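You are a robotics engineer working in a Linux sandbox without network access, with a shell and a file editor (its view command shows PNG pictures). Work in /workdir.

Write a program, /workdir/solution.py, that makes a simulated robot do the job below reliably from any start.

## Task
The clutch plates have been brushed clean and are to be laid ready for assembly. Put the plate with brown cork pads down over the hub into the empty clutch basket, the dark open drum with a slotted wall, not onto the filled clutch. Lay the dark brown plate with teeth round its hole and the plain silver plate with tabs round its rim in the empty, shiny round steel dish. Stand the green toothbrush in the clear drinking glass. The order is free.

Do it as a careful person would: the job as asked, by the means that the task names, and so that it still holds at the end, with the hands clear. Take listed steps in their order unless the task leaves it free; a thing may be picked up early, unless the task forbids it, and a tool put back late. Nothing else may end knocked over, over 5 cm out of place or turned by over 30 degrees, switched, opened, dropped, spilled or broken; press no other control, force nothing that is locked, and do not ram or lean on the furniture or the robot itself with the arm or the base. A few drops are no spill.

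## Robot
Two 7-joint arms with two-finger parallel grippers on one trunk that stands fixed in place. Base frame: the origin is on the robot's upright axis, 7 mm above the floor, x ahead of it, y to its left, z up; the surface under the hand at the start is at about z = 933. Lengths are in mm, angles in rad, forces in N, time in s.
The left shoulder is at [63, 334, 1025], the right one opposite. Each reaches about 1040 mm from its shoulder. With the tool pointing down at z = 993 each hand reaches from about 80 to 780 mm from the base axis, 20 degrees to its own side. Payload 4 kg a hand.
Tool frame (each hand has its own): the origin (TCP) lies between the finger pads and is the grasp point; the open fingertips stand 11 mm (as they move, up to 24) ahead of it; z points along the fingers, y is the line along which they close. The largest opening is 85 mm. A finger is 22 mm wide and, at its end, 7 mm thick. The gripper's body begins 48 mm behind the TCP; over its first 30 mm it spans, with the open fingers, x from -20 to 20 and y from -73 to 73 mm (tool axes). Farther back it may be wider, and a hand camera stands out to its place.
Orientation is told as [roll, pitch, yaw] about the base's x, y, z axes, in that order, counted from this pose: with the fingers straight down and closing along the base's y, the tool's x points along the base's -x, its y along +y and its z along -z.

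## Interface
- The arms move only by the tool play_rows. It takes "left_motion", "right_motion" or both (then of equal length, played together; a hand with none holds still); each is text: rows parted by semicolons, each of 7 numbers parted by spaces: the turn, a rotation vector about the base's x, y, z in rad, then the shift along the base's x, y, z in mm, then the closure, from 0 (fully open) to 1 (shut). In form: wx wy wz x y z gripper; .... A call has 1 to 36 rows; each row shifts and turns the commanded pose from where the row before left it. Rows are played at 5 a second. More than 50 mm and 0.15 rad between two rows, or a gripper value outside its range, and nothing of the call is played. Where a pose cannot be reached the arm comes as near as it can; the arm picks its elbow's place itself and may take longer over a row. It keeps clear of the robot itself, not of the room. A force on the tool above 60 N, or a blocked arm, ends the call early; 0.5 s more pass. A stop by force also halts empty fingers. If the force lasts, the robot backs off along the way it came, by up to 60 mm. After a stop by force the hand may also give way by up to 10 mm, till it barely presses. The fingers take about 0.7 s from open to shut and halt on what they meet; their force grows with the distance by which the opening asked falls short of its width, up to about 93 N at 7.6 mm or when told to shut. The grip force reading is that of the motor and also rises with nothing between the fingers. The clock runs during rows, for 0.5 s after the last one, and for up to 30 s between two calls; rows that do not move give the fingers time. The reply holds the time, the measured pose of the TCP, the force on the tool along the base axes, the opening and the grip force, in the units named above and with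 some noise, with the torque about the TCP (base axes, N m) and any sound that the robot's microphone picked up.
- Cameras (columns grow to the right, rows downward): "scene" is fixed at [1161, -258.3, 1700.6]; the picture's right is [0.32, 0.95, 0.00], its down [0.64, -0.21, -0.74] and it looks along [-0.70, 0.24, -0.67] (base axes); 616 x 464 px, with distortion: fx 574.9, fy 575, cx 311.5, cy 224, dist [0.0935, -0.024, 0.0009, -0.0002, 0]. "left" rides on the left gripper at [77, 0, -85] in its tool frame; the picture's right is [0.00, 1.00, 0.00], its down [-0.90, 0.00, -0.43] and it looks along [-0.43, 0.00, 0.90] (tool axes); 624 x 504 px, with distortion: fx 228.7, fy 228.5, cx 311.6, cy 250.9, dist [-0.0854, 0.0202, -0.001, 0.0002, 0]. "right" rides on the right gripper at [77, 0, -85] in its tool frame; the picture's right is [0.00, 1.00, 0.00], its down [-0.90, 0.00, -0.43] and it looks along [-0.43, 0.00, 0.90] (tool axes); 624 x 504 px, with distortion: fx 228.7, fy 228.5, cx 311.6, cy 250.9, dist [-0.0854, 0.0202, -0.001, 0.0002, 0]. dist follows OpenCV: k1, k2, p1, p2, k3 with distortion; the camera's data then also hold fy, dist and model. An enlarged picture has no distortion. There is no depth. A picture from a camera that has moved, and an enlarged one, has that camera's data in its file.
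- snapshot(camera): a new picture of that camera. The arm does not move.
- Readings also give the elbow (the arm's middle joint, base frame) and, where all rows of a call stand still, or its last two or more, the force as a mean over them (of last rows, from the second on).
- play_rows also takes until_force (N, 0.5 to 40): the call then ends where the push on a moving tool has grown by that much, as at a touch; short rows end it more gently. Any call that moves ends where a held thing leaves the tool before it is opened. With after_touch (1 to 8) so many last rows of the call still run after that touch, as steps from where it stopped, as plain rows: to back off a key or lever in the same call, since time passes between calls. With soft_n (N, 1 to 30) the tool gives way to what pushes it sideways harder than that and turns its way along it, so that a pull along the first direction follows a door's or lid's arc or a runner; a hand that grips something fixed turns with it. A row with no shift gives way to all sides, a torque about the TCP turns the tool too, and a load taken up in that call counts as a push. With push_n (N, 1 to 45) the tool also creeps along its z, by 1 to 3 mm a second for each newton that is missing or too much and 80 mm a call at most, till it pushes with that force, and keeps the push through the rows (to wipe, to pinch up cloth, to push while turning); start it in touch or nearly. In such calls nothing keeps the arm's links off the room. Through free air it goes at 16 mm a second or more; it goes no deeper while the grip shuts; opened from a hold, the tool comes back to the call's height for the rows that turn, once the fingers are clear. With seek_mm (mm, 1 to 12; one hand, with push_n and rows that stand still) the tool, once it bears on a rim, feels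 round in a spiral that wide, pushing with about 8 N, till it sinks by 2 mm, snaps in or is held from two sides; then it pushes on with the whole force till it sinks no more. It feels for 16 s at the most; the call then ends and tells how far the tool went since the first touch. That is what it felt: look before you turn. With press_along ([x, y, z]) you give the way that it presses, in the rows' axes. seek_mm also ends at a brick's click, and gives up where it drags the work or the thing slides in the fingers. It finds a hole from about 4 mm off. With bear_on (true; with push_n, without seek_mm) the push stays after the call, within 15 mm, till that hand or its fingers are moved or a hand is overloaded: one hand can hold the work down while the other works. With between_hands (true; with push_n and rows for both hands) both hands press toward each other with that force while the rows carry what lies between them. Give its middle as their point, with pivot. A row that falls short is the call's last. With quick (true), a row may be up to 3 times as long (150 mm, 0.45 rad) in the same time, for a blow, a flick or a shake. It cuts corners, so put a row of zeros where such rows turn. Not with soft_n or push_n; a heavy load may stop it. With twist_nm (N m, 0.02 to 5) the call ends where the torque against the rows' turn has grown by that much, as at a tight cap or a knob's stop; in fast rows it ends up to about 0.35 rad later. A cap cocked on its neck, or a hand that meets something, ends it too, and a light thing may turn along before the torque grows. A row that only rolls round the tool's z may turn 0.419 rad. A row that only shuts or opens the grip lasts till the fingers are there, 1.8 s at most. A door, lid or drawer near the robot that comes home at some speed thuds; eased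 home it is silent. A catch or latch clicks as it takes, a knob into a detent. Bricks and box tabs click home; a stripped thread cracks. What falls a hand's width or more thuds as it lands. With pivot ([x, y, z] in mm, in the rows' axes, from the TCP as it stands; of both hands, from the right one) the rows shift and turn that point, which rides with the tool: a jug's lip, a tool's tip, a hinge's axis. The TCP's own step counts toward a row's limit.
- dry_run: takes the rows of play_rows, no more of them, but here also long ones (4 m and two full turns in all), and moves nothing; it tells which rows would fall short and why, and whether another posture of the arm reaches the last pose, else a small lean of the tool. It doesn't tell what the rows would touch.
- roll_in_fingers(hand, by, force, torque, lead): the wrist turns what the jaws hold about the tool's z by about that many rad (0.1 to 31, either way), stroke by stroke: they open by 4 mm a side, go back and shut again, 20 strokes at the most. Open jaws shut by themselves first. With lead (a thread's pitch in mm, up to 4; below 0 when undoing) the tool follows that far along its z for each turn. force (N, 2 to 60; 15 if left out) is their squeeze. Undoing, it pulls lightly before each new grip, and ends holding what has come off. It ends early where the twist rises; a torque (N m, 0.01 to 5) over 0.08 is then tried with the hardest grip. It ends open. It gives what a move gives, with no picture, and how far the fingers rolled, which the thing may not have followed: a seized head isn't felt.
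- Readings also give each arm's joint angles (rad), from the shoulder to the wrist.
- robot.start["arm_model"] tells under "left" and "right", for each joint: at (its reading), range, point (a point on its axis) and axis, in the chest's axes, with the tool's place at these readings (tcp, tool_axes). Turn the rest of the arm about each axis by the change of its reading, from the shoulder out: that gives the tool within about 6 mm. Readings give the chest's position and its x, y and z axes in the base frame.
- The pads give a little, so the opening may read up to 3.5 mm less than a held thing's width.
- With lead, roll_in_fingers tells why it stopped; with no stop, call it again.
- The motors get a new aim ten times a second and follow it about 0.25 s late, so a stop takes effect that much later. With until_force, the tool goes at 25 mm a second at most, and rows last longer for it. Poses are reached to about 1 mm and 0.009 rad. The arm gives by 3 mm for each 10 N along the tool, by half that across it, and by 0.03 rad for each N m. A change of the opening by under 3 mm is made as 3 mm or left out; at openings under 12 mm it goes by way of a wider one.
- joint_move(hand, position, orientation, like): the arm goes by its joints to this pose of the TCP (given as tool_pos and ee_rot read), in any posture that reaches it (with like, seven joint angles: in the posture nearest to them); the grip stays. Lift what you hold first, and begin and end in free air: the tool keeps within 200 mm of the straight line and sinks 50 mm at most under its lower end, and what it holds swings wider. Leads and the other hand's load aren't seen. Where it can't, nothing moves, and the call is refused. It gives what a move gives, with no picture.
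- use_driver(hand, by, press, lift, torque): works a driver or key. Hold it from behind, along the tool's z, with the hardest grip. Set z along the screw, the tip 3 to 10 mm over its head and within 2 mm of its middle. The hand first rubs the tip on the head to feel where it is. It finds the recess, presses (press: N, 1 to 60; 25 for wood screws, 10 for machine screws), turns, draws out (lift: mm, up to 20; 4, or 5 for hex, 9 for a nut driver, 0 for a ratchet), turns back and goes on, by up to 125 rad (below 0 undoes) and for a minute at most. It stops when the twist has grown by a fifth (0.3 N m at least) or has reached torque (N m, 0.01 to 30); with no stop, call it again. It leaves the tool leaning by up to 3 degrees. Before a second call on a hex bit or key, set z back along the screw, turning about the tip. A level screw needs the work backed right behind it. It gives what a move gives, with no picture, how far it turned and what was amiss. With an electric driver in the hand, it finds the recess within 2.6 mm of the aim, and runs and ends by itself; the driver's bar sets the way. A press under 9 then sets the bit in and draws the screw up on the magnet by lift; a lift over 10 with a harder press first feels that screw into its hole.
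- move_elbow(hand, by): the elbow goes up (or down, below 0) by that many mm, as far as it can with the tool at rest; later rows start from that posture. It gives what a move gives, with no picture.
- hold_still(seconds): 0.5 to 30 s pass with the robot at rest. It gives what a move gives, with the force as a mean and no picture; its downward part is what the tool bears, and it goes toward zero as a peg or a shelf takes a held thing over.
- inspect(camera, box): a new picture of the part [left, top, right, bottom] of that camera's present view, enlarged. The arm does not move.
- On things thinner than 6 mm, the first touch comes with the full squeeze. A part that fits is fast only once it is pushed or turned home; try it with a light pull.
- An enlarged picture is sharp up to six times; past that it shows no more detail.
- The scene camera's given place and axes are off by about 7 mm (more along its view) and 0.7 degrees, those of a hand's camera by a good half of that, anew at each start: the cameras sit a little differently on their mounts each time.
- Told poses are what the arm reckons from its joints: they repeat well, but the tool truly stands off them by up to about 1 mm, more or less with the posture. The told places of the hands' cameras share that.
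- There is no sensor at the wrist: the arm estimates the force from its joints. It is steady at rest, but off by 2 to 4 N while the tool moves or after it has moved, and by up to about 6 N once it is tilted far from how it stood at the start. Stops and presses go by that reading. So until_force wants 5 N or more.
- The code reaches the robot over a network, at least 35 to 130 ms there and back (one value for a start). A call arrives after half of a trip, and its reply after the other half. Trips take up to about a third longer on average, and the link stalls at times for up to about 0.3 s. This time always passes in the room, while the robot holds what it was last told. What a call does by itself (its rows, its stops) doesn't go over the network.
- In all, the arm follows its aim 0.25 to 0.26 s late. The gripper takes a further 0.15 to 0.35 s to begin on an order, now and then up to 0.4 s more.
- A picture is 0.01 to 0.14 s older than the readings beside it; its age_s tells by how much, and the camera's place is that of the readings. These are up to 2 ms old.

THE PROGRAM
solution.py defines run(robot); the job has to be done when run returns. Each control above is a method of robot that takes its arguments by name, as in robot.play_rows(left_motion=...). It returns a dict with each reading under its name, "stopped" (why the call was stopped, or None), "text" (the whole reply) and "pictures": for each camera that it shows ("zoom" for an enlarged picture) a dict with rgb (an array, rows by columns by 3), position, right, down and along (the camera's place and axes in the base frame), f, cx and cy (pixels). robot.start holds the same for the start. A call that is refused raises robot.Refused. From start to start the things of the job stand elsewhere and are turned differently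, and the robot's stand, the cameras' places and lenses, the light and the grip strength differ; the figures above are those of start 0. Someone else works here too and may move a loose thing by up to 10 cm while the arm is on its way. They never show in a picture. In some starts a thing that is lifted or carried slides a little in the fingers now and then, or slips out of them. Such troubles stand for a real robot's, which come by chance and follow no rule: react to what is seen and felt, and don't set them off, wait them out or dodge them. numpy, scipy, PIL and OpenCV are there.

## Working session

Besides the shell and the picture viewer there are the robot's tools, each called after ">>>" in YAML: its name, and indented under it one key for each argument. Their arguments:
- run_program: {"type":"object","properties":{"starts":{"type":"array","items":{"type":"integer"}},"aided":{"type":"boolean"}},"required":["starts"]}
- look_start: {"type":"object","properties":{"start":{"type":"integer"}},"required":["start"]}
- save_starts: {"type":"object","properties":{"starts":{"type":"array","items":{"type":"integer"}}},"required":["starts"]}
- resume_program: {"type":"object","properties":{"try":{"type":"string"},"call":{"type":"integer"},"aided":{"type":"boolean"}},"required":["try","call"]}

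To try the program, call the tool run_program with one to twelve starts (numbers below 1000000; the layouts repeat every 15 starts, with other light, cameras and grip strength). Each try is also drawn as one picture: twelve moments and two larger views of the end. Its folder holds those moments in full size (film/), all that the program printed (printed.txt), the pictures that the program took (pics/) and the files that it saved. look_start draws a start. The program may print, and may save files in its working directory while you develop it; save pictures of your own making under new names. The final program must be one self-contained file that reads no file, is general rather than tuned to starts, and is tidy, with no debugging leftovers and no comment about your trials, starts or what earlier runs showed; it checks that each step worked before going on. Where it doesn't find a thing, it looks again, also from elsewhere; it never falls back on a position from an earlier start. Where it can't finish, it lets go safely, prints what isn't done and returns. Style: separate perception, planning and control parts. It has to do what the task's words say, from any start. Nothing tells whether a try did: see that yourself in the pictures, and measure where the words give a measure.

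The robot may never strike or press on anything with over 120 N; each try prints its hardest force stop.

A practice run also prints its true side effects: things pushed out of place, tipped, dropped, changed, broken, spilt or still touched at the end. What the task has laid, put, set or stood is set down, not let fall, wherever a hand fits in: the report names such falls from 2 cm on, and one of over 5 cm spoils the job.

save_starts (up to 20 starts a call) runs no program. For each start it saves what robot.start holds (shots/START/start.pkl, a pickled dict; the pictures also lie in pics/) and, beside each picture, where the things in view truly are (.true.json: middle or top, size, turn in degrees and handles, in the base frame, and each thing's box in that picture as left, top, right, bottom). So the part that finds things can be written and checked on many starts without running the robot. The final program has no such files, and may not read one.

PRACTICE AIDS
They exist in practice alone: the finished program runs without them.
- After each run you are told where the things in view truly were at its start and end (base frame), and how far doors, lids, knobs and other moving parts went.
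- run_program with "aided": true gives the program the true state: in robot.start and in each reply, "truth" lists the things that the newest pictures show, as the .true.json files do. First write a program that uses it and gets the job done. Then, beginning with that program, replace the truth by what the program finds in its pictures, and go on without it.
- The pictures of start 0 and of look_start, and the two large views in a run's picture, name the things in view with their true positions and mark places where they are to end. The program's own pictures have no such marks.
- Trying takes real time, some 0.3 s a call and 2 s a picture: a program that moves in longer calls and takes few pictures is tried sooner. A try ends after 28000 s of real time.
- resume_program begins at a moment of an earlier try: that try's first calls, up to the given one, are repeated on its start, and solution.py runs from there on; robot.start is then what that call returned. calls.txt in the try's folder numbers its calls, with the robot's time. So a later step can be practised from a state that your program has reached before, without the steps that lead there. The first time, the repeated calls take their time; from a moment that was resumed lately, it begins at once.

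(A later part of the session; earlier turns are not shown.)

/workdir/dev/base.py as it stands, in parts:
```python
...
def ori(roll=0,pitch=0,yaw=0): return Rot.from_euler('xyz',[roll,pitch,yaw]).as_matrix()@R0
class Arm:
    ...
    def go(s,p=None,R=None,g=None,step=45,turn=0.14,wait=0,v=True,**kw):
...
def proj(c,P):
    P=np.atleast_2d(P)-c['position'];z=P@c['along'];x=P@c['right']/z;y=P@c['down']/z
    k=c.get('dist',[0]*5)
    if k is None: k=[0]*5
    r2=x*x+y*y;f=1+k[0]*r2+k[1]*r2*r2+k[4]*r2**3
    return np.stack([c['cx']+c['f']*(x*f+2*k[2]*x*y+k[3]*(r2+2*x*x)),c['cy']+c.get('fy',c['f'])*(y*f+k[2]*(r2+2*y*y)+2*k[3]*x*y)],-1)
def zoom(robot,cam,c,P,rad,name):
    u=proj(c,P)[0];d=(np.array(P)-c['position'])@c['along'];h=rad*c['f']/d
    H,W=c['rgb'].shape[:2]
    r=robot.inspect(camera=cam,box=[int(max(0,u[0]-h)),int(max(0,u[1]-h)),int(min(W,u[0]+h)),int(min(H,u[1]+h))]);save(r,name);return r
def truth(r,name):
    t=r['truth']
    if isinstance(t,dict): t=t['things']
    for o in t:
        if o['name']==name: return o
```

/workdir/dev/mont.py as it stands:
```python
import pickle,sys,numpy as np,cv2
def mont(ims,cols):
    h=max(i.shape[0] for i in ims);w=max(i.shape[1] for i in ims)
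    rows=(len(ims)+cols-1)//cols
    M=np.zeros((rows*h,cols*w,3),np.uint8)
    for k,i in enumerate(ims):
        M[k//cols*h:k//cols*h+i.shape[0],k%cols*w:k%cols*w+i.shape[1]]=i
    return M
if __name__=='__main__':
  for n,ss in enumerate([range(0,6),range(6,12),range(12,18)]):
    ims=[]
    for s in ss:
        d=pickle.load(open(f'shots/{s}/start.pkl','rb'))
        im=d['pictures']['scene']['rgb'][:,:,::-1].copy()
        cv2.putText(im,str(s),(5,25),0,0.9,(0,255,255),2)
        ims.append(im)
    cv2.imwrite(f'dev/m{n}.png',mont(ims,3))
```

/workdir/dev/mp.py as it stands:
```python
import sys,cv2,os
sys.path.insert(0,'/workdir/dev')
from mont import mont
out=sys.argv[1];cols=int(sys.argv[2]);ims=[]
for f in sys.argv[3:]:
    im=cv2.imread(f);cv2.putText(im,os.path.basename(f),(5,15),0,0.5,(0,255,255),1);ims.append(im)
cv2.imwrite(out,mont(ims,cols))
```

```bash
cd /workdir; D=runs/003_start0; head -8 $D/printed.txt | cut -c1-1500; grep -E "^(left|right) to|reach|^hold" $D/printed.txt | cut -c1-190; ls $D/pics/*zoom.png; python3 dev/mp.py dev/a.png 3 $D/pics/*_zoom.png; python3 dev/mp.py dev/b.png 3 $(ls $D/pics/*_right.png | tail -6)
```

```text
{'stopped': None, 'text': 'left hand would fall short: row 2, 3 (row 2: joint 6 at its end (1 is at the shoulder); short by 159.0 mm and 0.0 rad; no clear posture reaches the last pose from here; it does with the tool turned by [-0.14, -0.227, 0.0] rad about the base axes)', 'left hand would fall short': 'row 2, 3 (row 2: joint 6 at its end (1 is at the shoulder); short by 159.0 mm and 0.0 rad; no clear posture reaches the last pose from here; it does with the tool turned by [-0.14, -0.227, 0.0] rad about the base axes)', 'truth': [{'name': 'cork-lined clutch plate', 'centre': [695.0, 202.0, 935.0], 'size': [105.0, 97.0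, 3.0], 'yaw': 35.0, 'tilt': 0, 'foot_top_z': [933.0, 936.0]}, {'name': 'clutch basket', 'top': [562.0, 66.0, 936.0], 'size': [99.0, 99.0], 'yaw': -94.0}, {'name': 'toothed clutch plate', 'centre': [477.0, -128.0, 979.0], 'size': [100.0, 100.0, 2.0], 'yaw': -94.0, 'tilt': 0, 'foot_top_z': [978.0, 980.0]}, {'name': 'steel parts dish', 'centre': [718.0, 15.0, 954.0], 'size': [150.0, 146.0, 42.0], 'yaw': -94.0, 'tilt': 0, 'foot_top_z': [933.0, 975.0]}, {'name': 'tabbed clutch plate', 'centre': [515.0, 242.0, 984.0], 'size': [112.0, 104.0, 2.0], 'yaw': -94.0, 'tilt': 0, 'foot_top_z': [983.0, 985.0]}, {'name': 'green toothbrush', 'centre': [382.0, 206.0, 940.0], 'size': [189.0, 13.0, 14.0], 'yaw': 118.0, 'tilt': 0, 'foot_top_z': [933.0, 947.0]}, {'name': 'tumbler', 'centre': [475.0, -292.0, 979.0], 'size': [80.0, 78.0, 92.0], 'yaw': 57.0, 'tilt': 0, 'foot_top_z': [9
{'stopped': None, 'text': 'every row is in reach', 'every row is in reach': '', 'truth': [{'name': 'cork-lined clutch plate', 'centre': [695.0, 202.0, 935.0], 'size': [105.0, 97.0, 3.0], 'yaw': 35.0, 'tilt': 0, 'foot_top_z': [933.0, 936.0]}, {'name': 'clutch basket', 'top': [562.0, 66.0, 936.0], 'size': [99.0, 99.0], 'yaw': -94.0}, {'name': 'toothed clutch plate', 'centre': [477.0, -128.0, 979.0], 'size': [100.0, 100.0, 2.0], 'yaw': -94.0, 'tilt': 0, 'foot_top_z': [978.0, 980.0]}, {'name': 'steel parts dish', 'centre': [718.0, 15.0, 954.0], 'size': [150.0, 146.0, 42.0], 'yaw': -94.0, 'tilt': 0, 'foot_top_z': [933.0, 975.0]}, {'name': 'tabbed clutch plate', 'centre': [515.0, 242.0, 984.0], 'size': [112.0, 104.0, 2.0], 'yaw': -94.0, 'tilt': 0, 'foot_top_z': [983.0, 985.0]}, {'name': 'green toothbrush', 'centre': [382.0, 206.0, 940.0], 'size': [189.0, 13.0, 14.0], 'yaw': 118.0, 'tilt': 0, 'foot_top_z': [933.0, 947.0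]}, {'name': 'tumbler', 'centre': [475.0, -292.0, 979.0], 'size': [80.0, 78.0, 92.0], 'yaw': 57.0, 'tilt': 0, 'foot_top_z': [933.0, 1025.0]}, {'name': 'wood offcut', 'centre': [477.0, -128.0, 955.0], 'size': [160.0, 90.0, 45.0], 'yaw': -4.0, 'tilt': 0, 'foot_top_z': [933.0, 978.0]}, {'name': 'wood offcut', 'centre': [545.0, 248.0, 958.0], 'size': [130.0, 130.0, 50.0], 'yaw': -94.0, 'tilt': 0, 'foot_top_z': [933.0, 983.0]}, {'name': 'empty clutch basket', 'centre': [562.0, 66.0, 958.0], 'size': [102.0, 103.0, 50.0], 'yaw': -94.0, 'tilt': 0, 'foot_top_z': [933.0, 983.0]
[[-0.78123676  0.16659372  0.60159426]
 [ 0.13199367  0.98602562 -0.10164221]
 [-0.61012031 -0.         -0.79230878]]
[[-0.80098841  0.1871284   0.56868315]
 [ 0.15258299  0.98233546 -0.10833038]
 [-0.57890931 -0.         -0.81539193]]
{'stopped': None, 'text': 'left hand would fall short: row 2, 3 (row 2: joint 6 at its end (1 is at the shoulder); short by 159.0 mm and 0.0 rad; no clear posture reaches the last pose from 
{'stopped': None, 'text': 'every row is in reach', 'every row is in reach': '', 'truth': [{'name': 'cork-lined clutch plate', 'centre': [695.0, 202.0, 935.0], 'size': [105.0, 97.0, 3.0], 'ya
right to [ 330. -100. 1100.] g 0.0 -> [329.6, -100.4, 1100.0] [0.0, -0.616, -0.187] F [-1.0, -1.3, 1.0] T [0.05, -0.04, 0.08] gap 85.2 0.1 None
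right to [ 330. -100. 1100.] g 0 -> [329.6, -100.4, 1100.0] [0.0, -0.616, -0.187] F [-1.0, -1.4, 1.0] T [0.06, -0.03, 0.08] gap 85.2 0.0 None
right to [ 330. -100. 1100.] g 0.3 -> [329.6, -100.4, 1100.0] [0.0, -0.616, -0.187] F [-0.9, -1.3, 1.0] T [0.05, -0.02, 0.07] gap 59.2 0.0 None
right to [ 330. -100. 1100.] g 0.5 -> [329.6, -100.4, 1100.0] [0.0, -0.616, -0.187] F [-1.0, -1.3, 1.0] T [0.05, -0.03, 0.07] gap 42.3 0.0 None
right to [ 330. -100. 1100.] g 0.6 -> [329.6, -100.4, 1100.0] [0.0, -0.616, -0.187] F [-0.9, -1.4, 1.0] T [0.07, -0.02, 0.08] gap 34.0 0.0 None
right to [ 330. -100. 1100.] g 0.72 -> [329.6, -100.4, 1100.0] [0.0, -0.616, -0.187] F [-0.9, -1.4, 0.9] T [0.06, -0.03, 0.06] gap 24.5 0.1 None
right to [ 330. -100. 1100.] g 0.85 -> [329.6, -100.4, 1100.0] [0.0, -0.616, -0.187] F [-0.9, -1.4, 0.9] T [0.07, -0.02, 0.09] gap 13.3 0.1 None
right to [ 330. -100. 1100.] g 1 -> [329.6, -100.4, 1100.0] [0.0, -0.616, -0.187] F [-0.9, -1.5, 0.9] T [0.06, -0.04, 0.08] gap 0.0 69.2 None
right to [ 330. -100. 1100.] g 0.72 -> [329.4, -100.0, 1100.0] [0.614, 0.003, -1.759] F [-2.5, -1.8, -1.2] T [0.1, -0.3, 0.02] gap 24.0 0.1 None
right to [ 370. -230. 1100.] g 0.72 -> [369.6, -230.5, 1100.5] [0.005, 0.002, -0.505] F [-1.7, -0.7, 0.5] T [0.1, -0.28, -0.08] gap 24.0 0.1 None
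right to [ 370. -230.  975.] g 0 -> [369.8, -229.6, 974.4] [0.0, 0.0, -0.504] F [-1.2, -1.2, 0.9] T [0.13, -0.17, 0.07] gap 85.2 0.0 None
right to [ 370. -230.  935.] g 0 -> [370.2, -229.6, 944.6] [0.004, 0.0, -0.504] F [-0.9, 0.2, 2.3] T [-0.07, -0.16, -0.07] gap 85.2 0.1 stopped in row 18 (right hand): the force on the tool 
hold [370.1, -229.6, 944.6] [-0.8, 0.3, 2.2]
right to [ 370. -230.  975.] g 0.3 -> [369.2, -230.6, 974.4] [0.004, 0.0, -0.504] F [0.1, 1.1, 0.4] T [-0.14, 0.03, -0.09] gap 59.2 0.2 None
right to [ 370. -230.  935.] g 0.3 -> [369.9, -230.4, 951.9] [0.002, 0.0, -0.504] F [-1.6, -2.0, 0.8] T [0.25, -0.33, 0.19] gap 59.2 0.4 stopped in row 14 (right hand): the force on the tool
hold [369.8, -230.4, 951.9] [-1.8, -2.0, 0.3]
right to [ 370. -230.  975.] g 0.5 -> [369.9, -230.2, 975.0] [0.002, 0.0, -0.504] F [-1.9, -0.6, -1.3] T [0.12, -0.39, -0.16] gap 42.3 0.0 None
right to [ 370. -230.  935.] g 0.5 -> [369.9, -230.0, 955.0] [0.002, 0.0, -0.504] F [-2.2, -1.8, 1.0] T [0.21, -0.37, -0.04] gap 42.3 0.5 stopped in row 12 (right hand): the force on the too
hold [369.9, -230.0, 955.0] [-2.3, -1.8, 0.6]
right to [ 370. -230.  975.] g 0.6 -> [369.8, -229.9, 974.7] [0.004, 0.0, -0.504] F [-2.0, -1.7, -0.5] T [0.22, -0.39, -0.11] gap 34.3 0.1 None
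right to [ 370. -230.  935.] g 0.6 -> [369.9, -229.5, 956.0] [0.002, 0.0, -0.504] F [-2.6, -1.4, 0.2] T [0.0, -0.39, 0.06] gap 34.3 0.2 stopped in row 11 (right hand): the force on the tool 
hold [369.9, -229.5, 956.0] [-2.5, -1.3, -0.5]
right to [ 370. -230.  975.] g 0.72 -> [369.5, -230.7, 974.7] [0.004, 0.0, -0.504] F [-1.5, 0.8, 0.1] T [-0.12, -0.13, 0.02] gap 23.1 0.0 None
right to [ 370. -230.  935.] g 0.72 -> [369.8, -230.0, 956.9] [0.002, 0.0, -0.504] F [-1.1, -0.7, 1.8] T [0.12, -0.21, -0.06] gap 23.1 0.2 stopped in row 11 (right hand): the force on the to
hold [369.7, -230.1, 956.9] [-1.0, -0.6, 1.3]
right to [ 370. -230.  975.] g 0.85 -> [369.6, -230.3, 974.4] [0.004, 0.0, -0.504] F [-1.0, -2.1, 1.6] T [0.37, -0.14, -0.15] gap 12.4 0.0 None
right to [ 370. -230.  935.] g 0.85 -> [369.9, -230.0, 957.0] [0.002, 0.0, -0.504] F [-2.9, -0.4, 0.2] T [-0.1, -0.52, -0.02] gap 12.4 0.0 stopped in row 12 (right hand): the force on the to
hold [370.0, -230.0, 957.0] [-2.8, -0.4, -0.4]
right to [ 370. -230.  975.] g 1 -> [370.0, -230.3, 974.6] [0.004, 0.0, -0.504] F [-2.4, 0.6, 0.7] T [-0.14, -0.32, -0.01] gap 0.0 66.6 None
right to [ 370. -230.  935.] g 1 -> [369.9, -230.5, 956.6] [0.002, 0.0, -0.504] F [-0.9, -0.2, 0.5] T [0.02, -0.13, 0.02] gap 0.0 66.1 stopped in row 12 (right hand): the force on the tool c
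hold [369.9, -230.5, 956.6] [-0.7, -0.3, -0.2]
right to [ 370. -230. 1000.] g 1 -> [370.2, -229.8, 1000.3] [0.005, -0.002, -0.503] F [-2.0, -0.2, 0.3] T [0.04, -0.26, -0.15] gap 0.0 65.7 None
runs/003_start0/pics/005_zoom.png
runs/003_start0/pics/009_zoom.png
runs/003_start0/pics/012_zoom.png
runs/003_start0/pics/015_zoom.png
runs/003_start0/pics/019_zoom.png
runs/003_start0/pics/022_zoom.png
runs/003_start0/pics/025_zoom.png
runs/003_start0/pics/029_zoom.png
runs/003_start0/pics/030_zoom.png
```

View /workdir/dev/a.png

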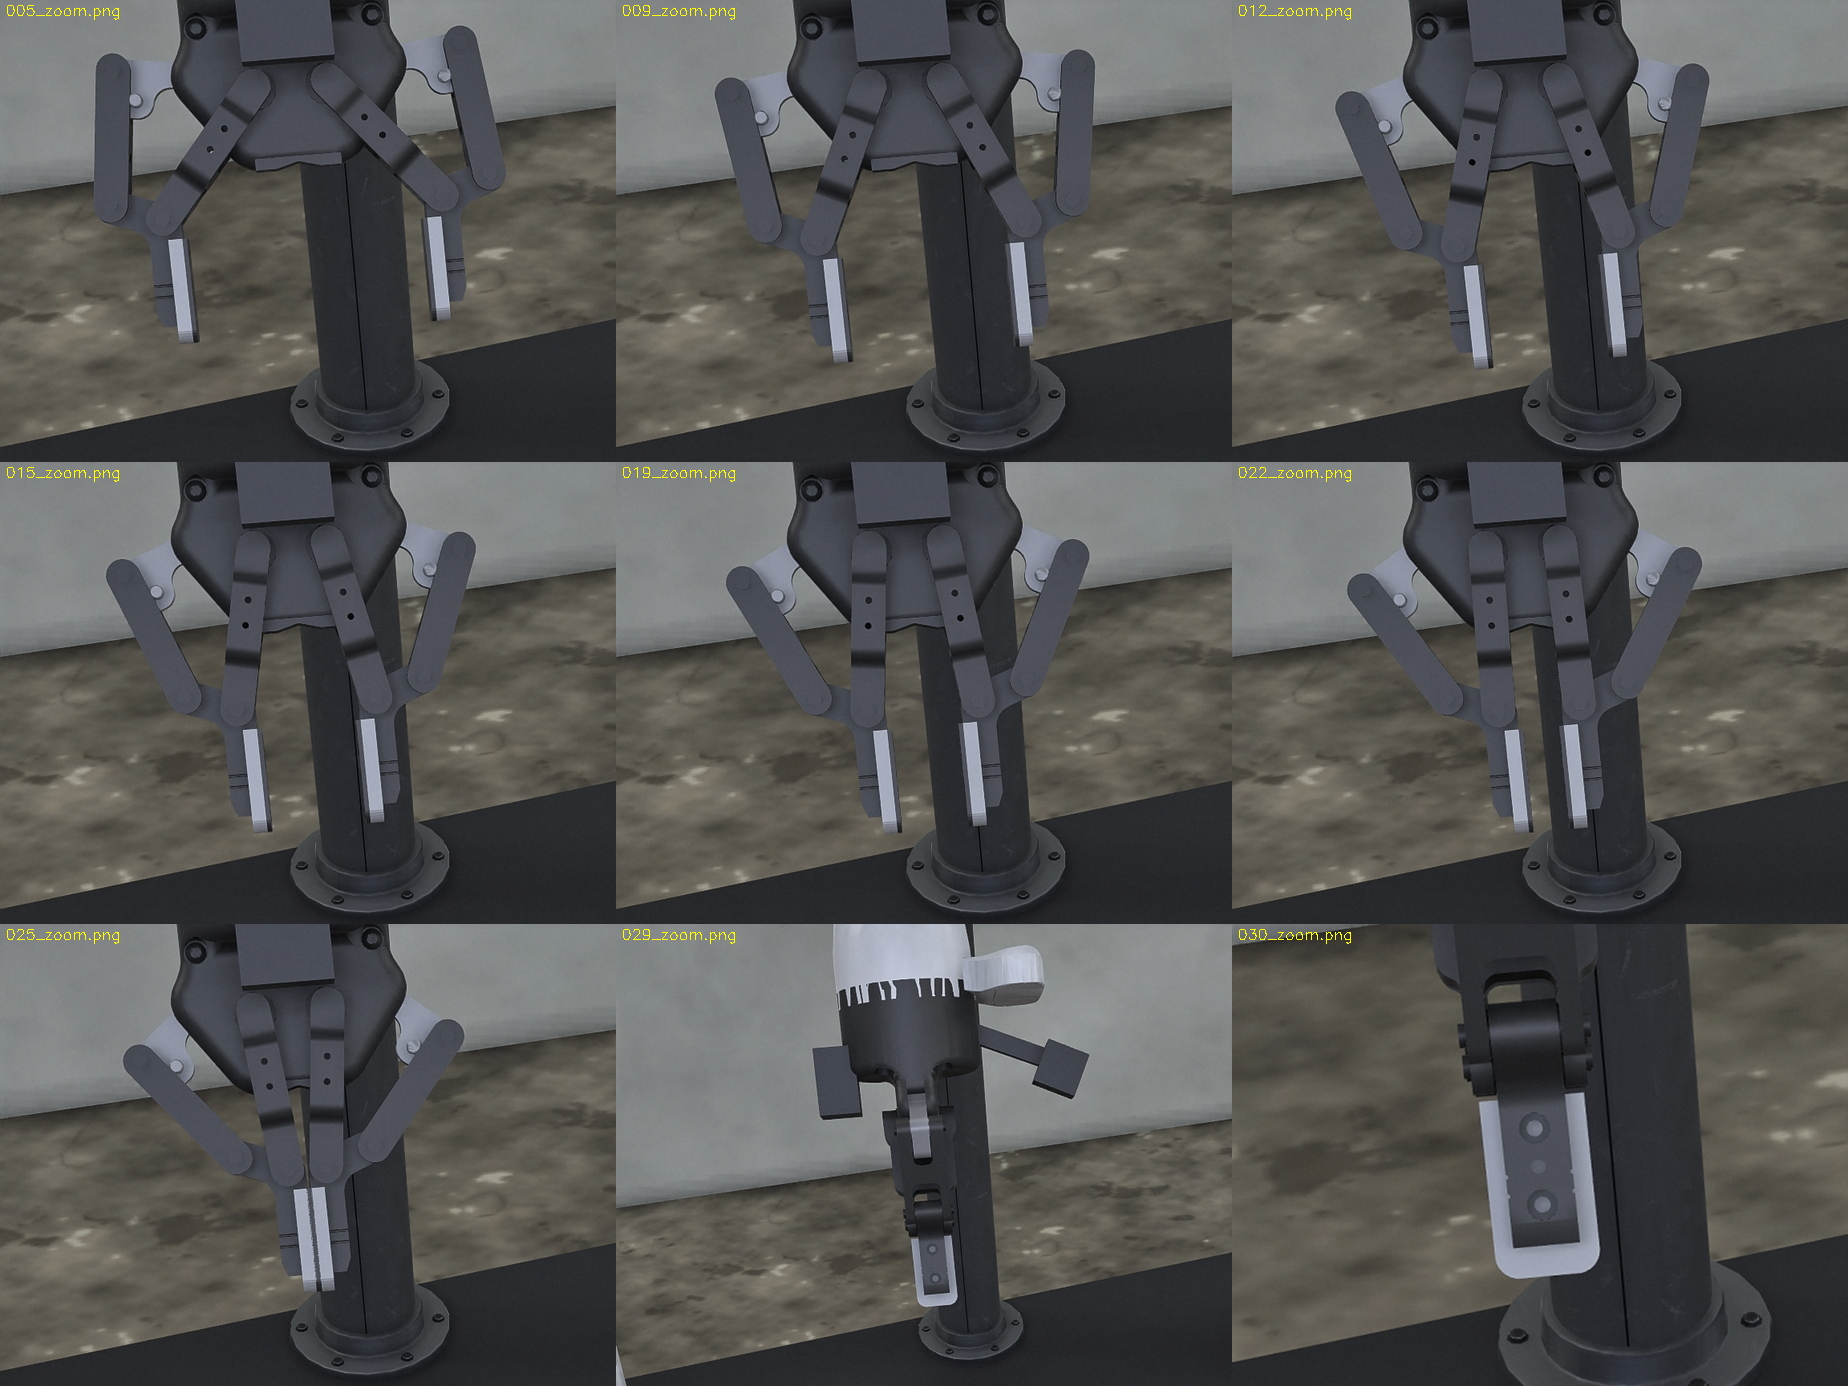

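View /workdir/dev/b.png

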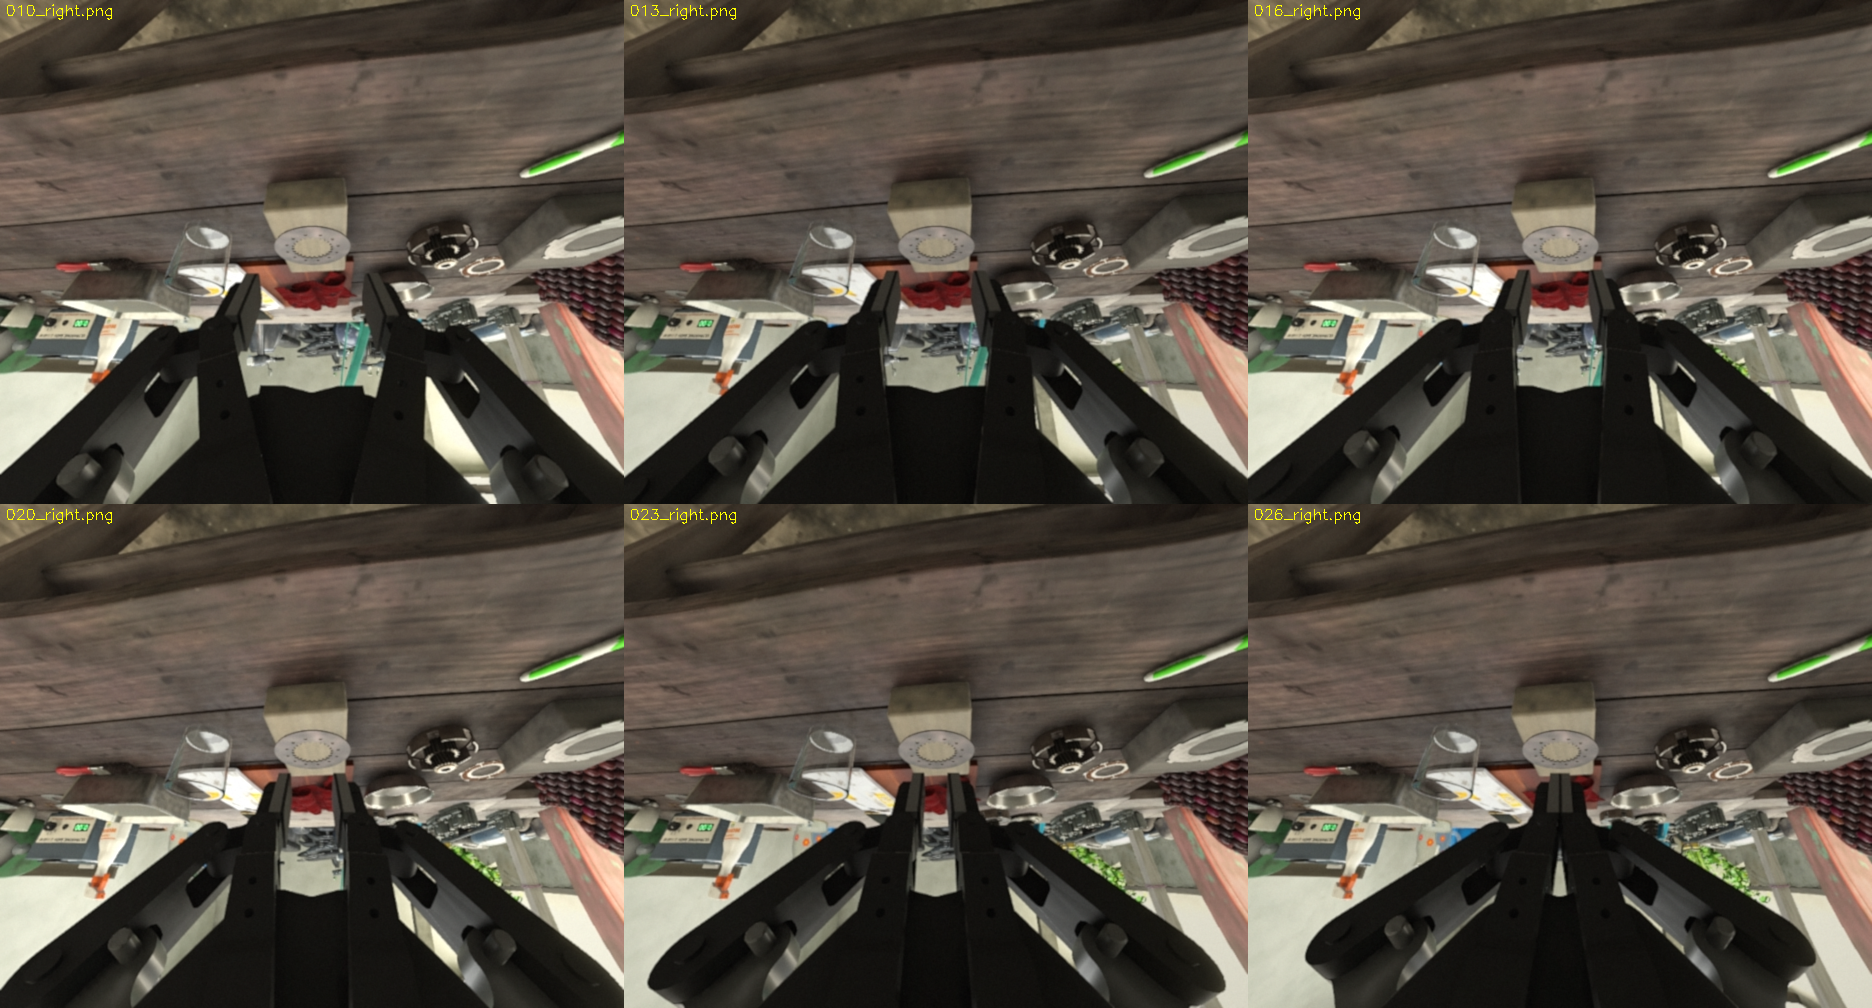

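```bash
cd /workdir; cat > dev/meas.py <<'E'
import sys;sys.path.insert(0,'dev')
from base import *
from scipy.optimize import least_squares
def ray(c,u):
    u=np.atleast_2d(u).astype(float)
    return (u[:,:1]-c['cx'])/c['f']*c['right']+(u[:,1:]-c['cy'])/c['f']*c['down']+c['along']
def onz(c,u,z):
    d=ray(c,u);return c['position']+d*((z-c['position'][2])/d[:,2:])
def circ(P):
    A=np.c_[2*P[:,:2],np.ones(len(P))];s=np.linalg.lstsq(A,(P[:,:2]**2).sum(1),rcond=None)[0];return s[:2],np.sqrt(s[2]+s[:2]@s[:2])
def rect(c,P,z,h,res):
    g=np.arange(-h,h,res);X,Y=np.meshgrid(g,-g)
    u=proj(c,np.stack([X.ravel()+P[0],Y.ravel()+P[1],X.ravel()*0+z],1)).astype(np.float32)
    return cv2.remap(c['rgb'],u[:,0].reshape(X.shape),u[:,1].reshape(X.shape),cv2.INTER_CUBIC)
L=lambda n:pickle.load(open('runs/002_start0/'+n+'.pkl','rb'))['pictures']['zoom']
if __name__=='__main__':
    from mont import mont
    ims=[]
    for n,P,z in [('008_hz_cork-lined',(695,202),935.7),('010_hz_empty',(562,66),955),('012_hz_tabbed',(515,242),984.7),('018_hz_toothed',(477,-128),979.7)]:
        im=rect(L(n),P,z,64,1/7)[:,:,::-1].copy()
        for k in range(-60,61,10):
            p=int((k+64)*7);cv2.line(im,(p,0),(p,8),(0,255,255));cv2.line(im,(0,p),(8,p),(0,255,255))
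        ims.append(im)
    cv2.imwrite('dev/a.png',mont(ims,2))
    im=L('001_scene_empty')['rgb'][90:420,140:500,::-1]
    cv2.imwrite('dev/b.png',cv2.resize(((im/255.)**0.6*255).astype(np.uint8),None,fx=4,fy=4,interpolation=cv2.INTER_CUBIC))
E
python3 dev/meas.py
```

```text
(no output)
```

View /workdir/dev/a.png

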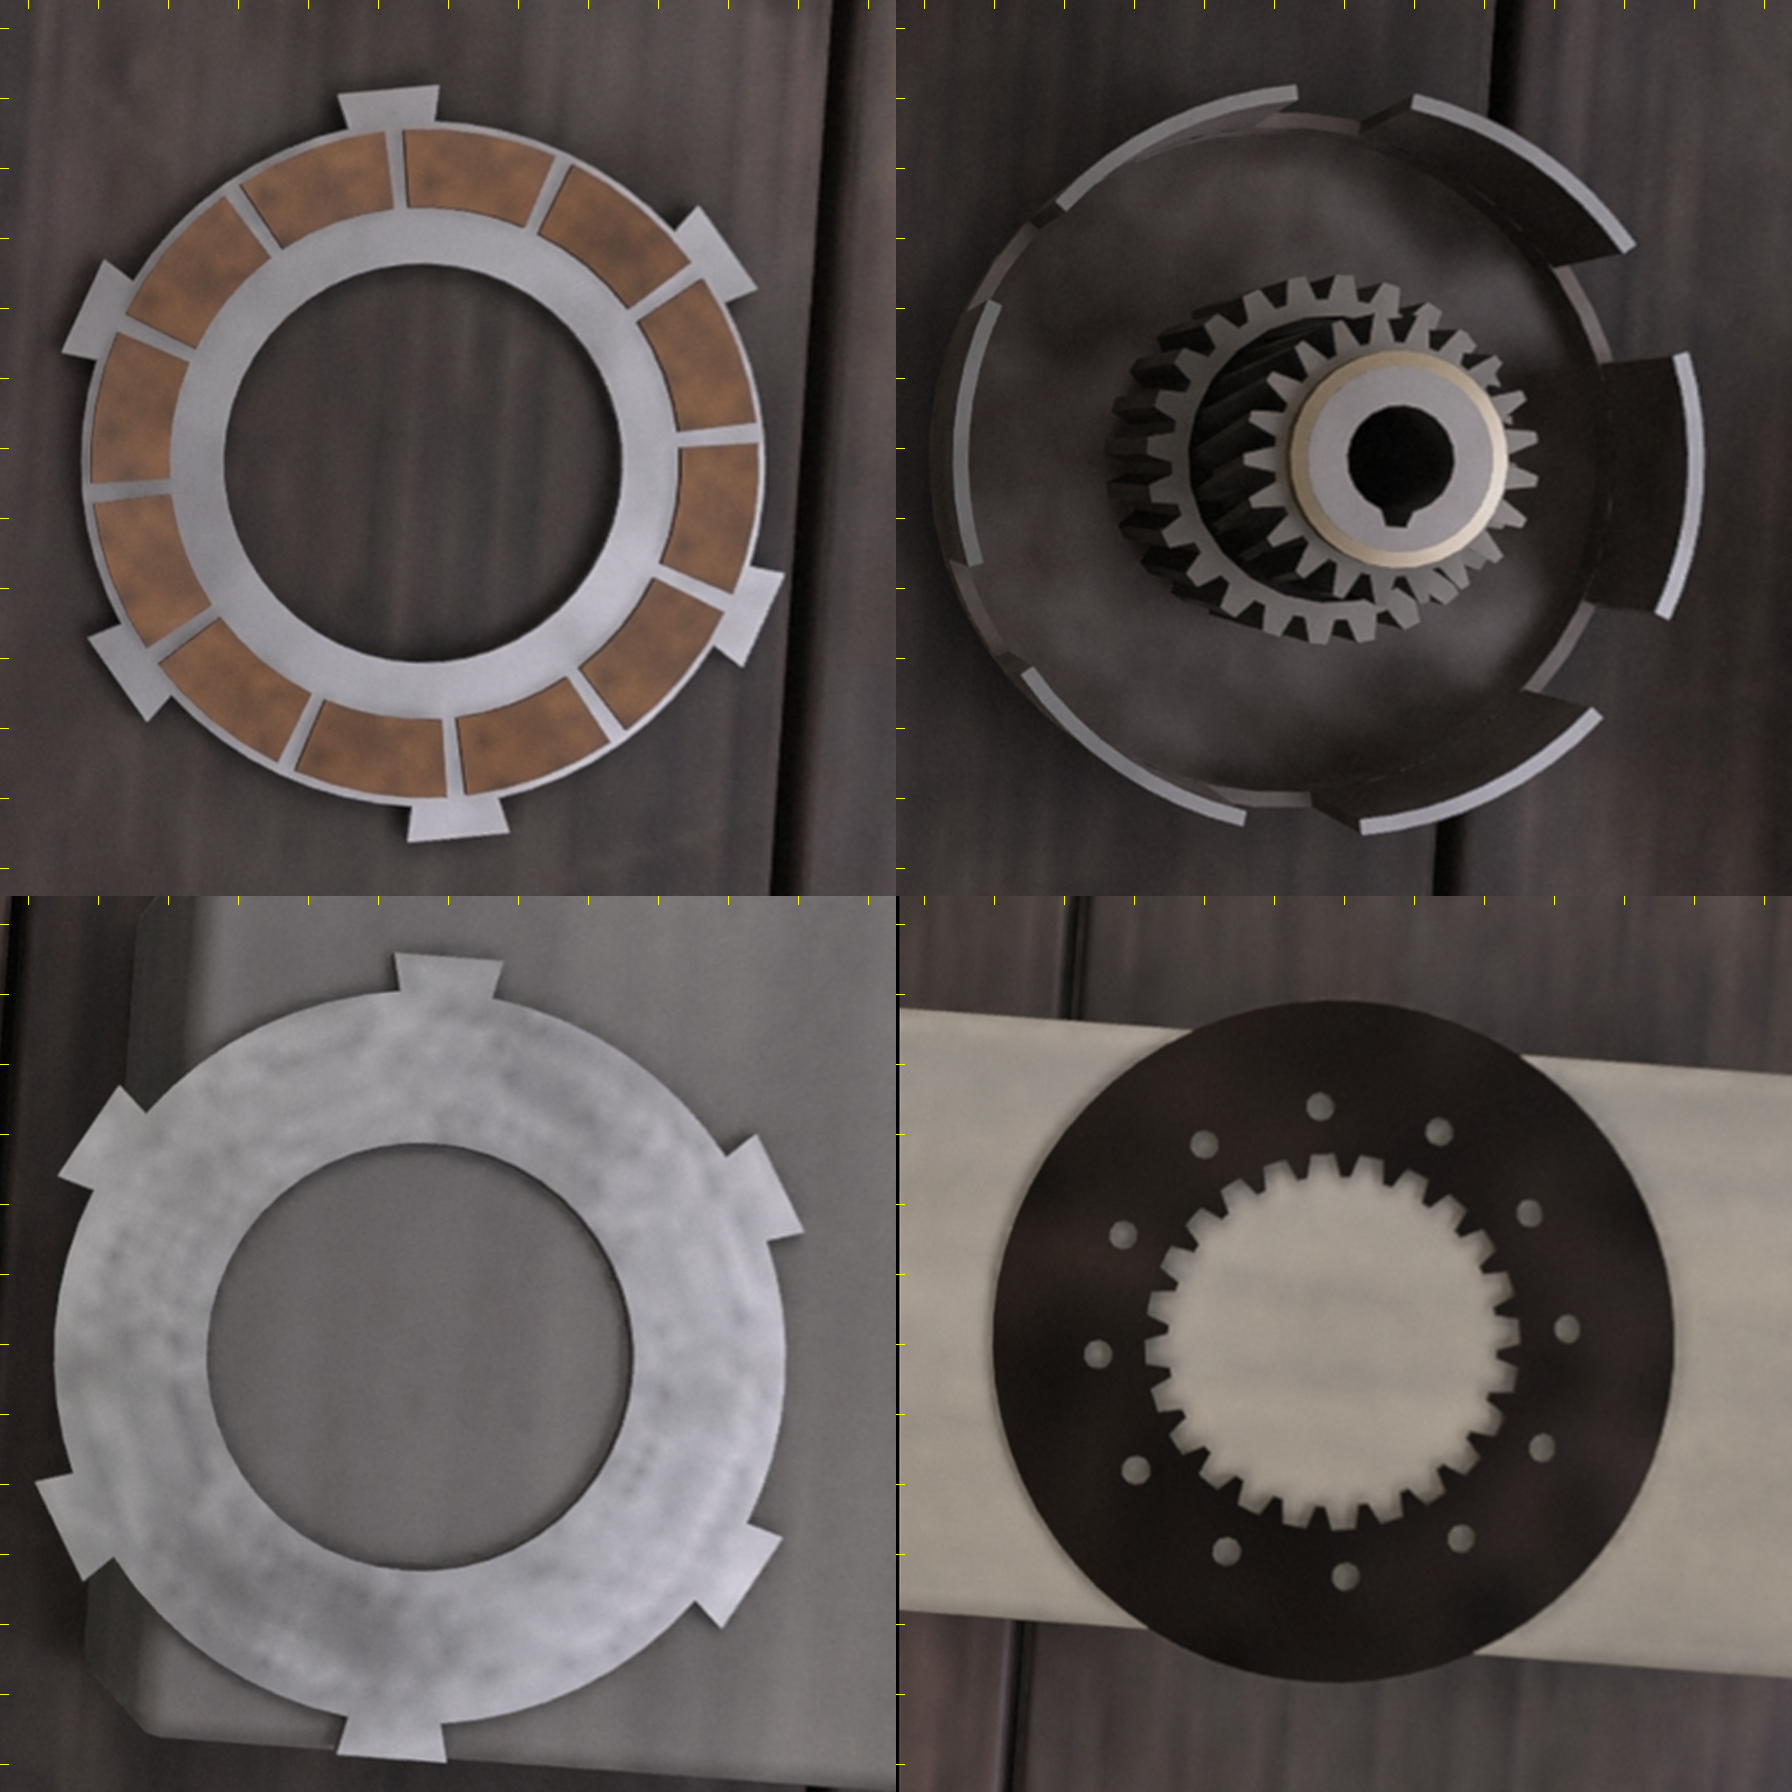

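View /workdir/dev/b.png

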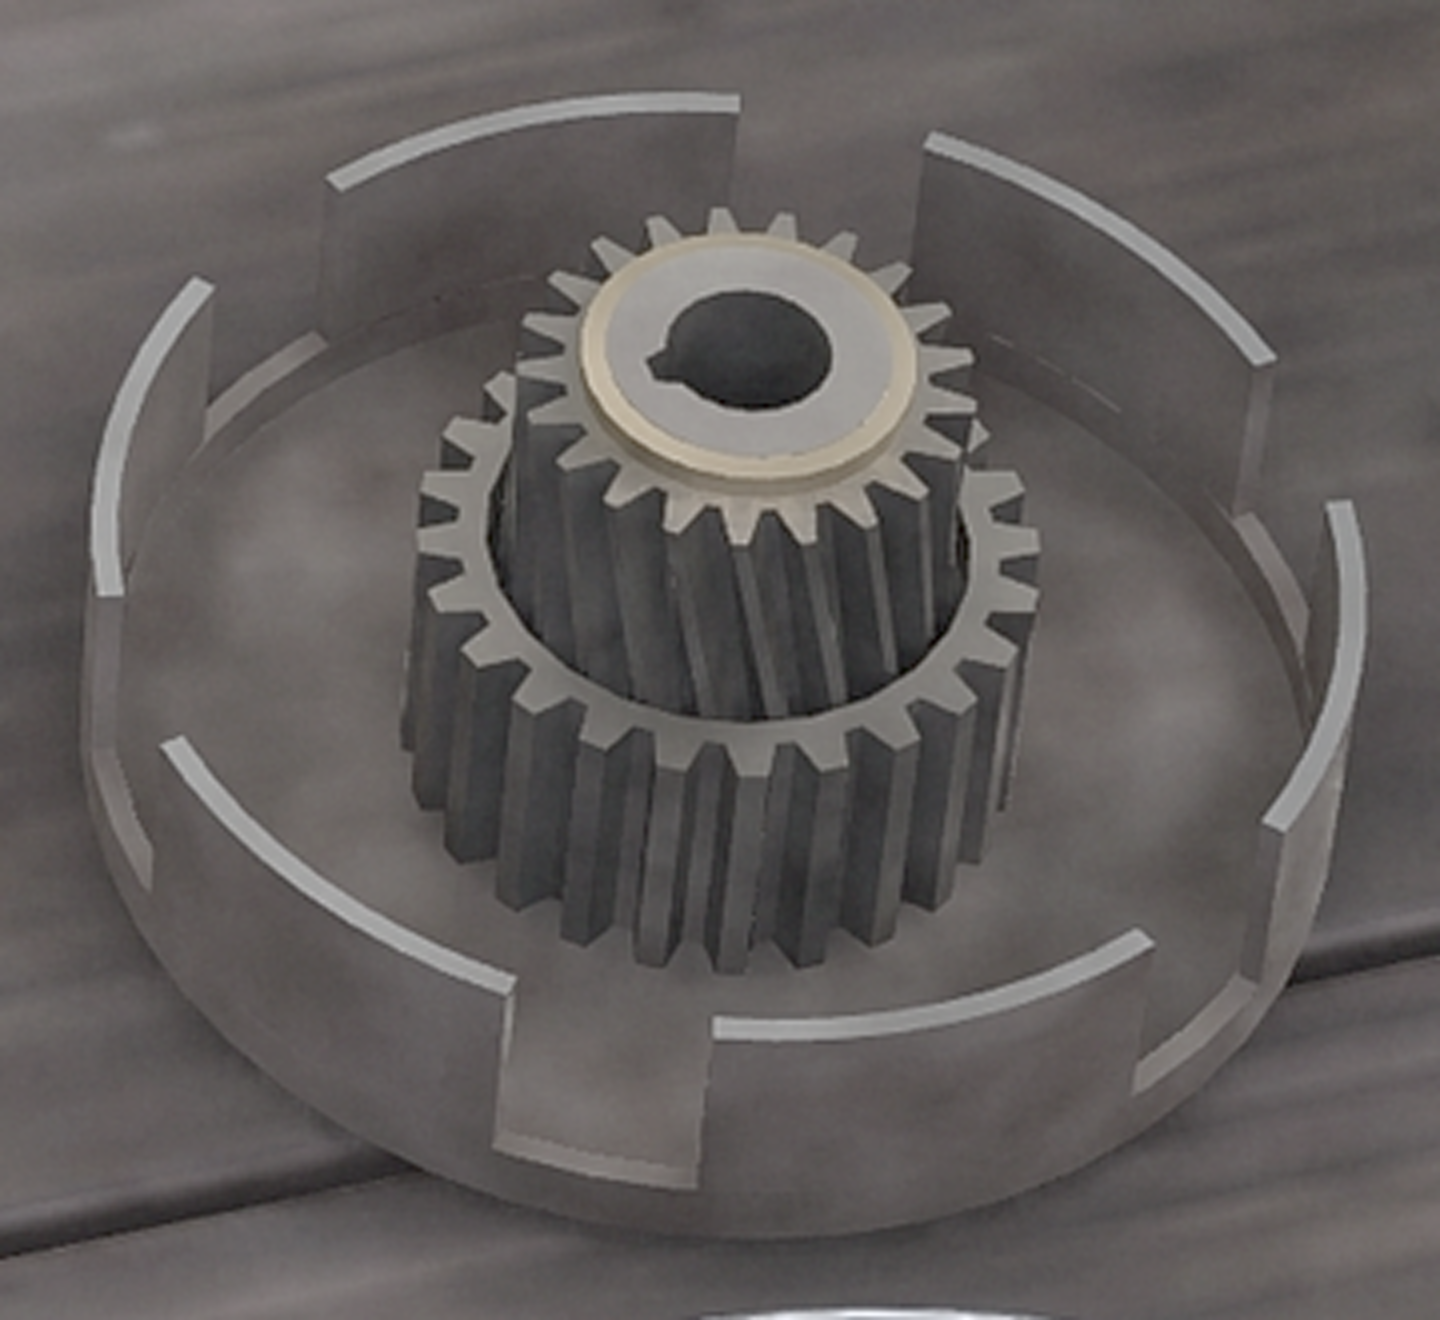

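```bash
cd /workdir; cat >> dev/base.py <<'E'
def frame(x,z=(0,0,-1)):
    z=np.array(z,float);z/=np.linalg.norm(z);x=np.array(x,float);x=x-z*(x@z);x/=np.linalg.norm(x);return np.stack([x,np.cross(z,x),z],1)
def U(deg): return np.array([np.cos(np.radians(deg)),np.sin(np.radians(deg)),0])
Z=np.array([0,0,1.])
def rv(ax,deg): return Rot.from_rotvec(np.array(ax,float)*np.radians(deg)).as_matrix()
def meas(A): return np.array(A.last[A.hand+'_tool_pos']),ori(*A.last[A.hand+'_ee_rot'])
def fine(A,p,R,n=2,**kw):
    p=np.array(p,float)
    r=A.go(p,R,v=False,**kw)
    for k in r:
        if 'reach' in k: print('!!',k,r[k]);A.p,A.R=meas(A)
    for i in range(n):
        pm,Rm=meas(A);A.p,A.R=pm,Rm
        A.go(p,R,v=(i==n-1))
def show(A,name):
    o=truth(A.last,name);print('   ',name,{k:v for k,v in o.items() if k!='name'} if o else None)
def G(gap): return 1-gap/85
E
cat dev/base.py > solution.py; cat >> solution.py <<'E'
def run(robot):
    L=Arm(robot,'left');Rr=Arm(robot,'right')
    sc=robot.start['pictures']['scene'];lc=None
    C='cork-lined clutch plate'
    c=truth(robot.start,C);b=truth(robot.start,'empty clutch basket');zt=c['foot_top_z'][0]
    cp=np.array(c['centre'][:2]+[zt]);bp=np.array(b['centre'][:2]+[zt])
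    Rr.go([350,-350,1200])
    u=U(c['yaw']+120)
    L.go([450,250,1150],ori(yaw=1.5))
    R=frame(-u);p=cp+u*58+Z*23.8
    L.go(p+Z*80,R,g=G(30));fine(L,p+Z*8,R)
    L.go(p-Z*4,step=1.5,until_force=6)
    r=robot.snapshot(camera='left');zoom(robot,'left',r['pictures']['left'],cp+u*30,60,'a')
    L.go(L.p+Z*0.9);L.go(g=1,wait=2);show(L,C)
    r=robot.snapshot(camera='left');zoom(robot,'left',r['pictures']['left'],cp+u*30,60,'a')
    L.go(L.p+Z*10,step=3);show(L,C)
    L.go(L.p+Z*60,step=20);show(L,C)
    zoom(robot,'scene',sc,L.p-u*40-Z*20,80,'held')
    u2=U(b['yaw']-120)
    R=frame(-u2);p=bp+u2*58+Z*23.8
    fine(L,p+Z*70,R);show(L,C)
    fine(L,p+Z*35,R);show(L,C)
    r=robot.snapshot(camera='left');zoom(robot,'left',r['pictures']['left'],bp+Z*30,75,'a')
    L.go(p,step=1.5,until_force=6);show(L,C)
    r=robot.snapshot(camera='left');zoom(robot,'left',r['pictures']['left'],bp+Z*30,75,'a')
    zoom(robot,'scene',sc,bp+Z*20,80,'held')
    L.go(g=G(24),wait=3);show(L,C)
    L.go(L.p+Z*80);show(L,C)
    zoom(robot,'scene',sc,bp+Z*20,80,'held')
    d=truth(robot.start,'steel parts dish');dp=np.array(d['centre'][:2]+[zt])
    for name,ang,rm in [('tabbed clutch plate',176,38.5),('toothed clutch plate',86,36)]:
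        o=truth(robot.start,name);op=np.array(o['centre'][:2]+[o['foot_top_z'][0]])
        u=U(ang);R=frame(np.cross(Z,u));p=op+u*rm+Z*23.6
        L.go(p+Z*70,R,g=G(38));fine(L,p+Z*6,R)
        L.go(p-Z*5,step=1.5,until_force=6)
        L.go(L.p+Z*1.0);L.go(g=1,wait=2);show(L,name)
        L.go(L.p+Z*10,step=3);show(L,name)
        L.go(L.p+Z*40,step=20);show(L,name)
        zoom(robot,'scene',sc,L.p-u*30-Z*20,80,'held')
        for k in range(2):
            L.go(L.p+Z*45);L.go(L.p-Z*45)
        show(L,name)
        L.last=robot.hold_still(seconds=20);show(L,name)
        L.go(p-Z*2,step=4,until_force=6);L.go(g=G(38),wait=2);L.go(p+Z*70);show(L,name)
E
```

```text
(no output)
```

>>> run_program:
  starts: [0]
  aided: true

```text
start 0: the program ran to its end; ended at 120 s after 67 calls; force stops 0; side effects: none; picture: runs/004_start0/film.png
truly, at the start (base frame, mm): cork-lined clutch plate middle [695.0, 202.0, 935.0], turned 35.0 degrees; clutch basket top [562.0, 66.0, 936.0], turned -94.0 degrees; toothed clutch plate middle [477.0, -128.0, 979.0], turned -94.0 degrees; steel parts dish middle [718.0, 15.0, 954.0], turned -94.0 degrees; tabbed clutch plate middle [515.0, 242.0, 984.0], turned -94.0 degrees; green toothbrush middle [382.0, 206.0, 940.0], turned 118.0 degrees; tumbler middle [475.0, -292.0, 979.0], turned 57.0 degrees; wood offcut middle [477.0, -128.0, 955.0], turned -4.0 degrees; wood offcut middle [545.0, 248.0, 958.0], turned -94.0 degrees; empty clutch basket middle [562.0, 66.0, 958.0], turned -94.0 degrees
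truly, at the end (base frame, mm): cork-lined clutch plate middle [696.0, 202.0, 935.0], turned 35.0 degrees; clutch basket top [562.0, 66.0, 936.0], turned -95.0 degrees; toothed clutch plate middle [477.0, -125.0, 979.0], turned -95.0 degrees; steel parts dish middle [718.0, 15.0, 954.0], turned -94.0 degrees; tabbed clutch plate middle [514.0, 242.0, 984.0], turned -94.0 degrees; green toothbrush middle [382.0, 206.0, 940.0], turned 118.0 degrees; tumbler middle [475.0, -292.0, 979.0], turned 57.0 degrees; wood offcut middle [477.0, -127.0, 955.0], turned -4.0 degrees; empty clutch basket middle [562.0, 66.0, 958.0], turned -95.0 degrees; hardwood board middle [727.0, -195.0, 939.0], turned -94.0 degrees; red rag middle [752.0, -167.0, 951.0], its own corners [[620.0, -120.0, 947.0], [684.0, -255.0, 947.0], [863.0, -254.0, 947.0], [774.0, -70.0, 946.0]], 54% lying open; wood offcut middle [545.0, 248.0, 958.0], turned -94.0 degrees; white carrier bag middle [698.0, -357.0, 945.0]; oiling brush middle [531.0, -598.0, 940.0], turned 86.0 degrees; steel wash tray middle [637.0, -596.0, 970.0], turned -94.0 degrees
553 -> [479.7, -92.2, 1001.3] [-0.004, 0.002, -0.072] F [1.6, -1.0, -0.2] T [0.12, -0.09, 0.07] gap 38.1 0.1 None
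left to [ 479.4  -92.2 1001.4] g 1 -> [480.1, -91.7, 1003.3] [-0.004, 0.0, -0.07] F [2.8, -0.3, 3.5] T [0.24, 0.16, -0.08] gap 0.0 83.2 None
    toothed clutch plate {'centre': [477.0, -130.0, 979.0], 'size': [100.0, 100.0, 2.0], 'yaw': -94.0, 'tilt': 0, 'foot_top_z': [978.0, 980.0]}
left to [ 479.4  -92.2 1011.4] g 1 -> [479.6, -91.8, 1008.3] [-0.004, 0.002, -0.072] F [1.3, -1.1, 0.6] T [0.16, 0.05, -0.08] gap 0.0 73.1 stopped in row 3 (left hand): the held thing left the tool; the commanded pose is now the measured one
    toothed clutch plate {'centre': [477.0, -130.0, 979.0], 'size': [100.0, 100.0, 2.0], 'yaw': -94.0, 'tilt': 0, 'foot_top_z': [978.0, 980.0]}
left to [ 479.6  -91.8 1048.3] g 1 -> [479.4, -91.8, 1047.9] [-0.004, 0.002, -0.072] F [1.5, -1.3, -1.1] T [0.17, 0.14, 0.16] gap 0.0 73.7 None
    toothed clutch plate {'centre': [477.0, -130.0, 979.0], 'size': [100.0, 100.0, 2.0], 'yaw': -94.0, 'tilt': 0, 'foot_top_z': [978.0, 980.0]}
left to [ 479.6  -91.8 1093.3] g 1 -> [479.1, -91.3, 1093.6] [-0.004, 0.0, -0.072] F [1.7, -2.0, -0.9] T [0.27, 0.12, 0.0] gap 0.0 73.5 None
left to [ 479.6  -91.8 1048.3] g 1 -> [479.7, -91.5, 1047.9] [-0.002, 0.002, -0.07] F [2.5, -0.3, -1.0] T [0.02, 0.21, 0.17] gap 0.0 73.1 None
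left to [ 479.6  -91.8 1093.3] g 1 -> [479.5, -91.2, 1092.0] [-0.004, 0.002, -0.07] F [1.7, -0.9, -1.2] T [0.16, 0.07, 0.08] gap 0.0 73.5 None
left to [ 479.6  -91.8 1048.3] g 1 -> [479.5, -91.7, 1049.1] [-0.004, 0.002, -0.072] F [2.4, -3.3, 0.7] T [0.4, 0.22, 0.18] gap 0.0 73.3 None
    toothed clutch plate {'centre': [477.0, -130.0, 979.0], 'size': [100.0, 100.0, 2.0], 'yaw': -94.0, 'tilt': 0, 'foot_top_z': [978.0, 980.0]}
    toothed clutch plate {'centre': [477.0, -130.0, 979.0], 'size': [100.0, 100.0, 2.0], 'yaw': -94.0, 'tilt': 0, 'foot_top_z': [978.0, 980.0]}
left to [479.5 -92.1 999.6] g 1 -> [479.6, -92.1, 1003.1] [-0.004, 0.0, -0.072] F [1.5, -1.6, 1.1] T [0.25, 0.06, 0.09] gap 0.0 83.0 None
left to [479.5 -92.1 999.6] g 0.553 -> [479.6, -92.1, 1000.4] [-0.005, 0.0, -0.072] F [3.2, -2.0, -0.8] T [0.31, 0.37, 0.13] gap 38.1 0.1 None
left to [ 479.5  -92.1 1071.6] g 0.553 -> [479.6, -91.6, 1071.6] [-0.005, 0.0, -0.07] F [0.9, -2.3, -1.0] T [0.35, 0.08, 0.02] gap 38.1 0.1 None
    toothed clutch plate {'centre': [477.0, -125.0, 979.0], 'size': [100.0, 100.0, 2.0], 'yaw': -95.0, 'tilt': 0, 'foot_top_z': [978.0, 980.0]}
```

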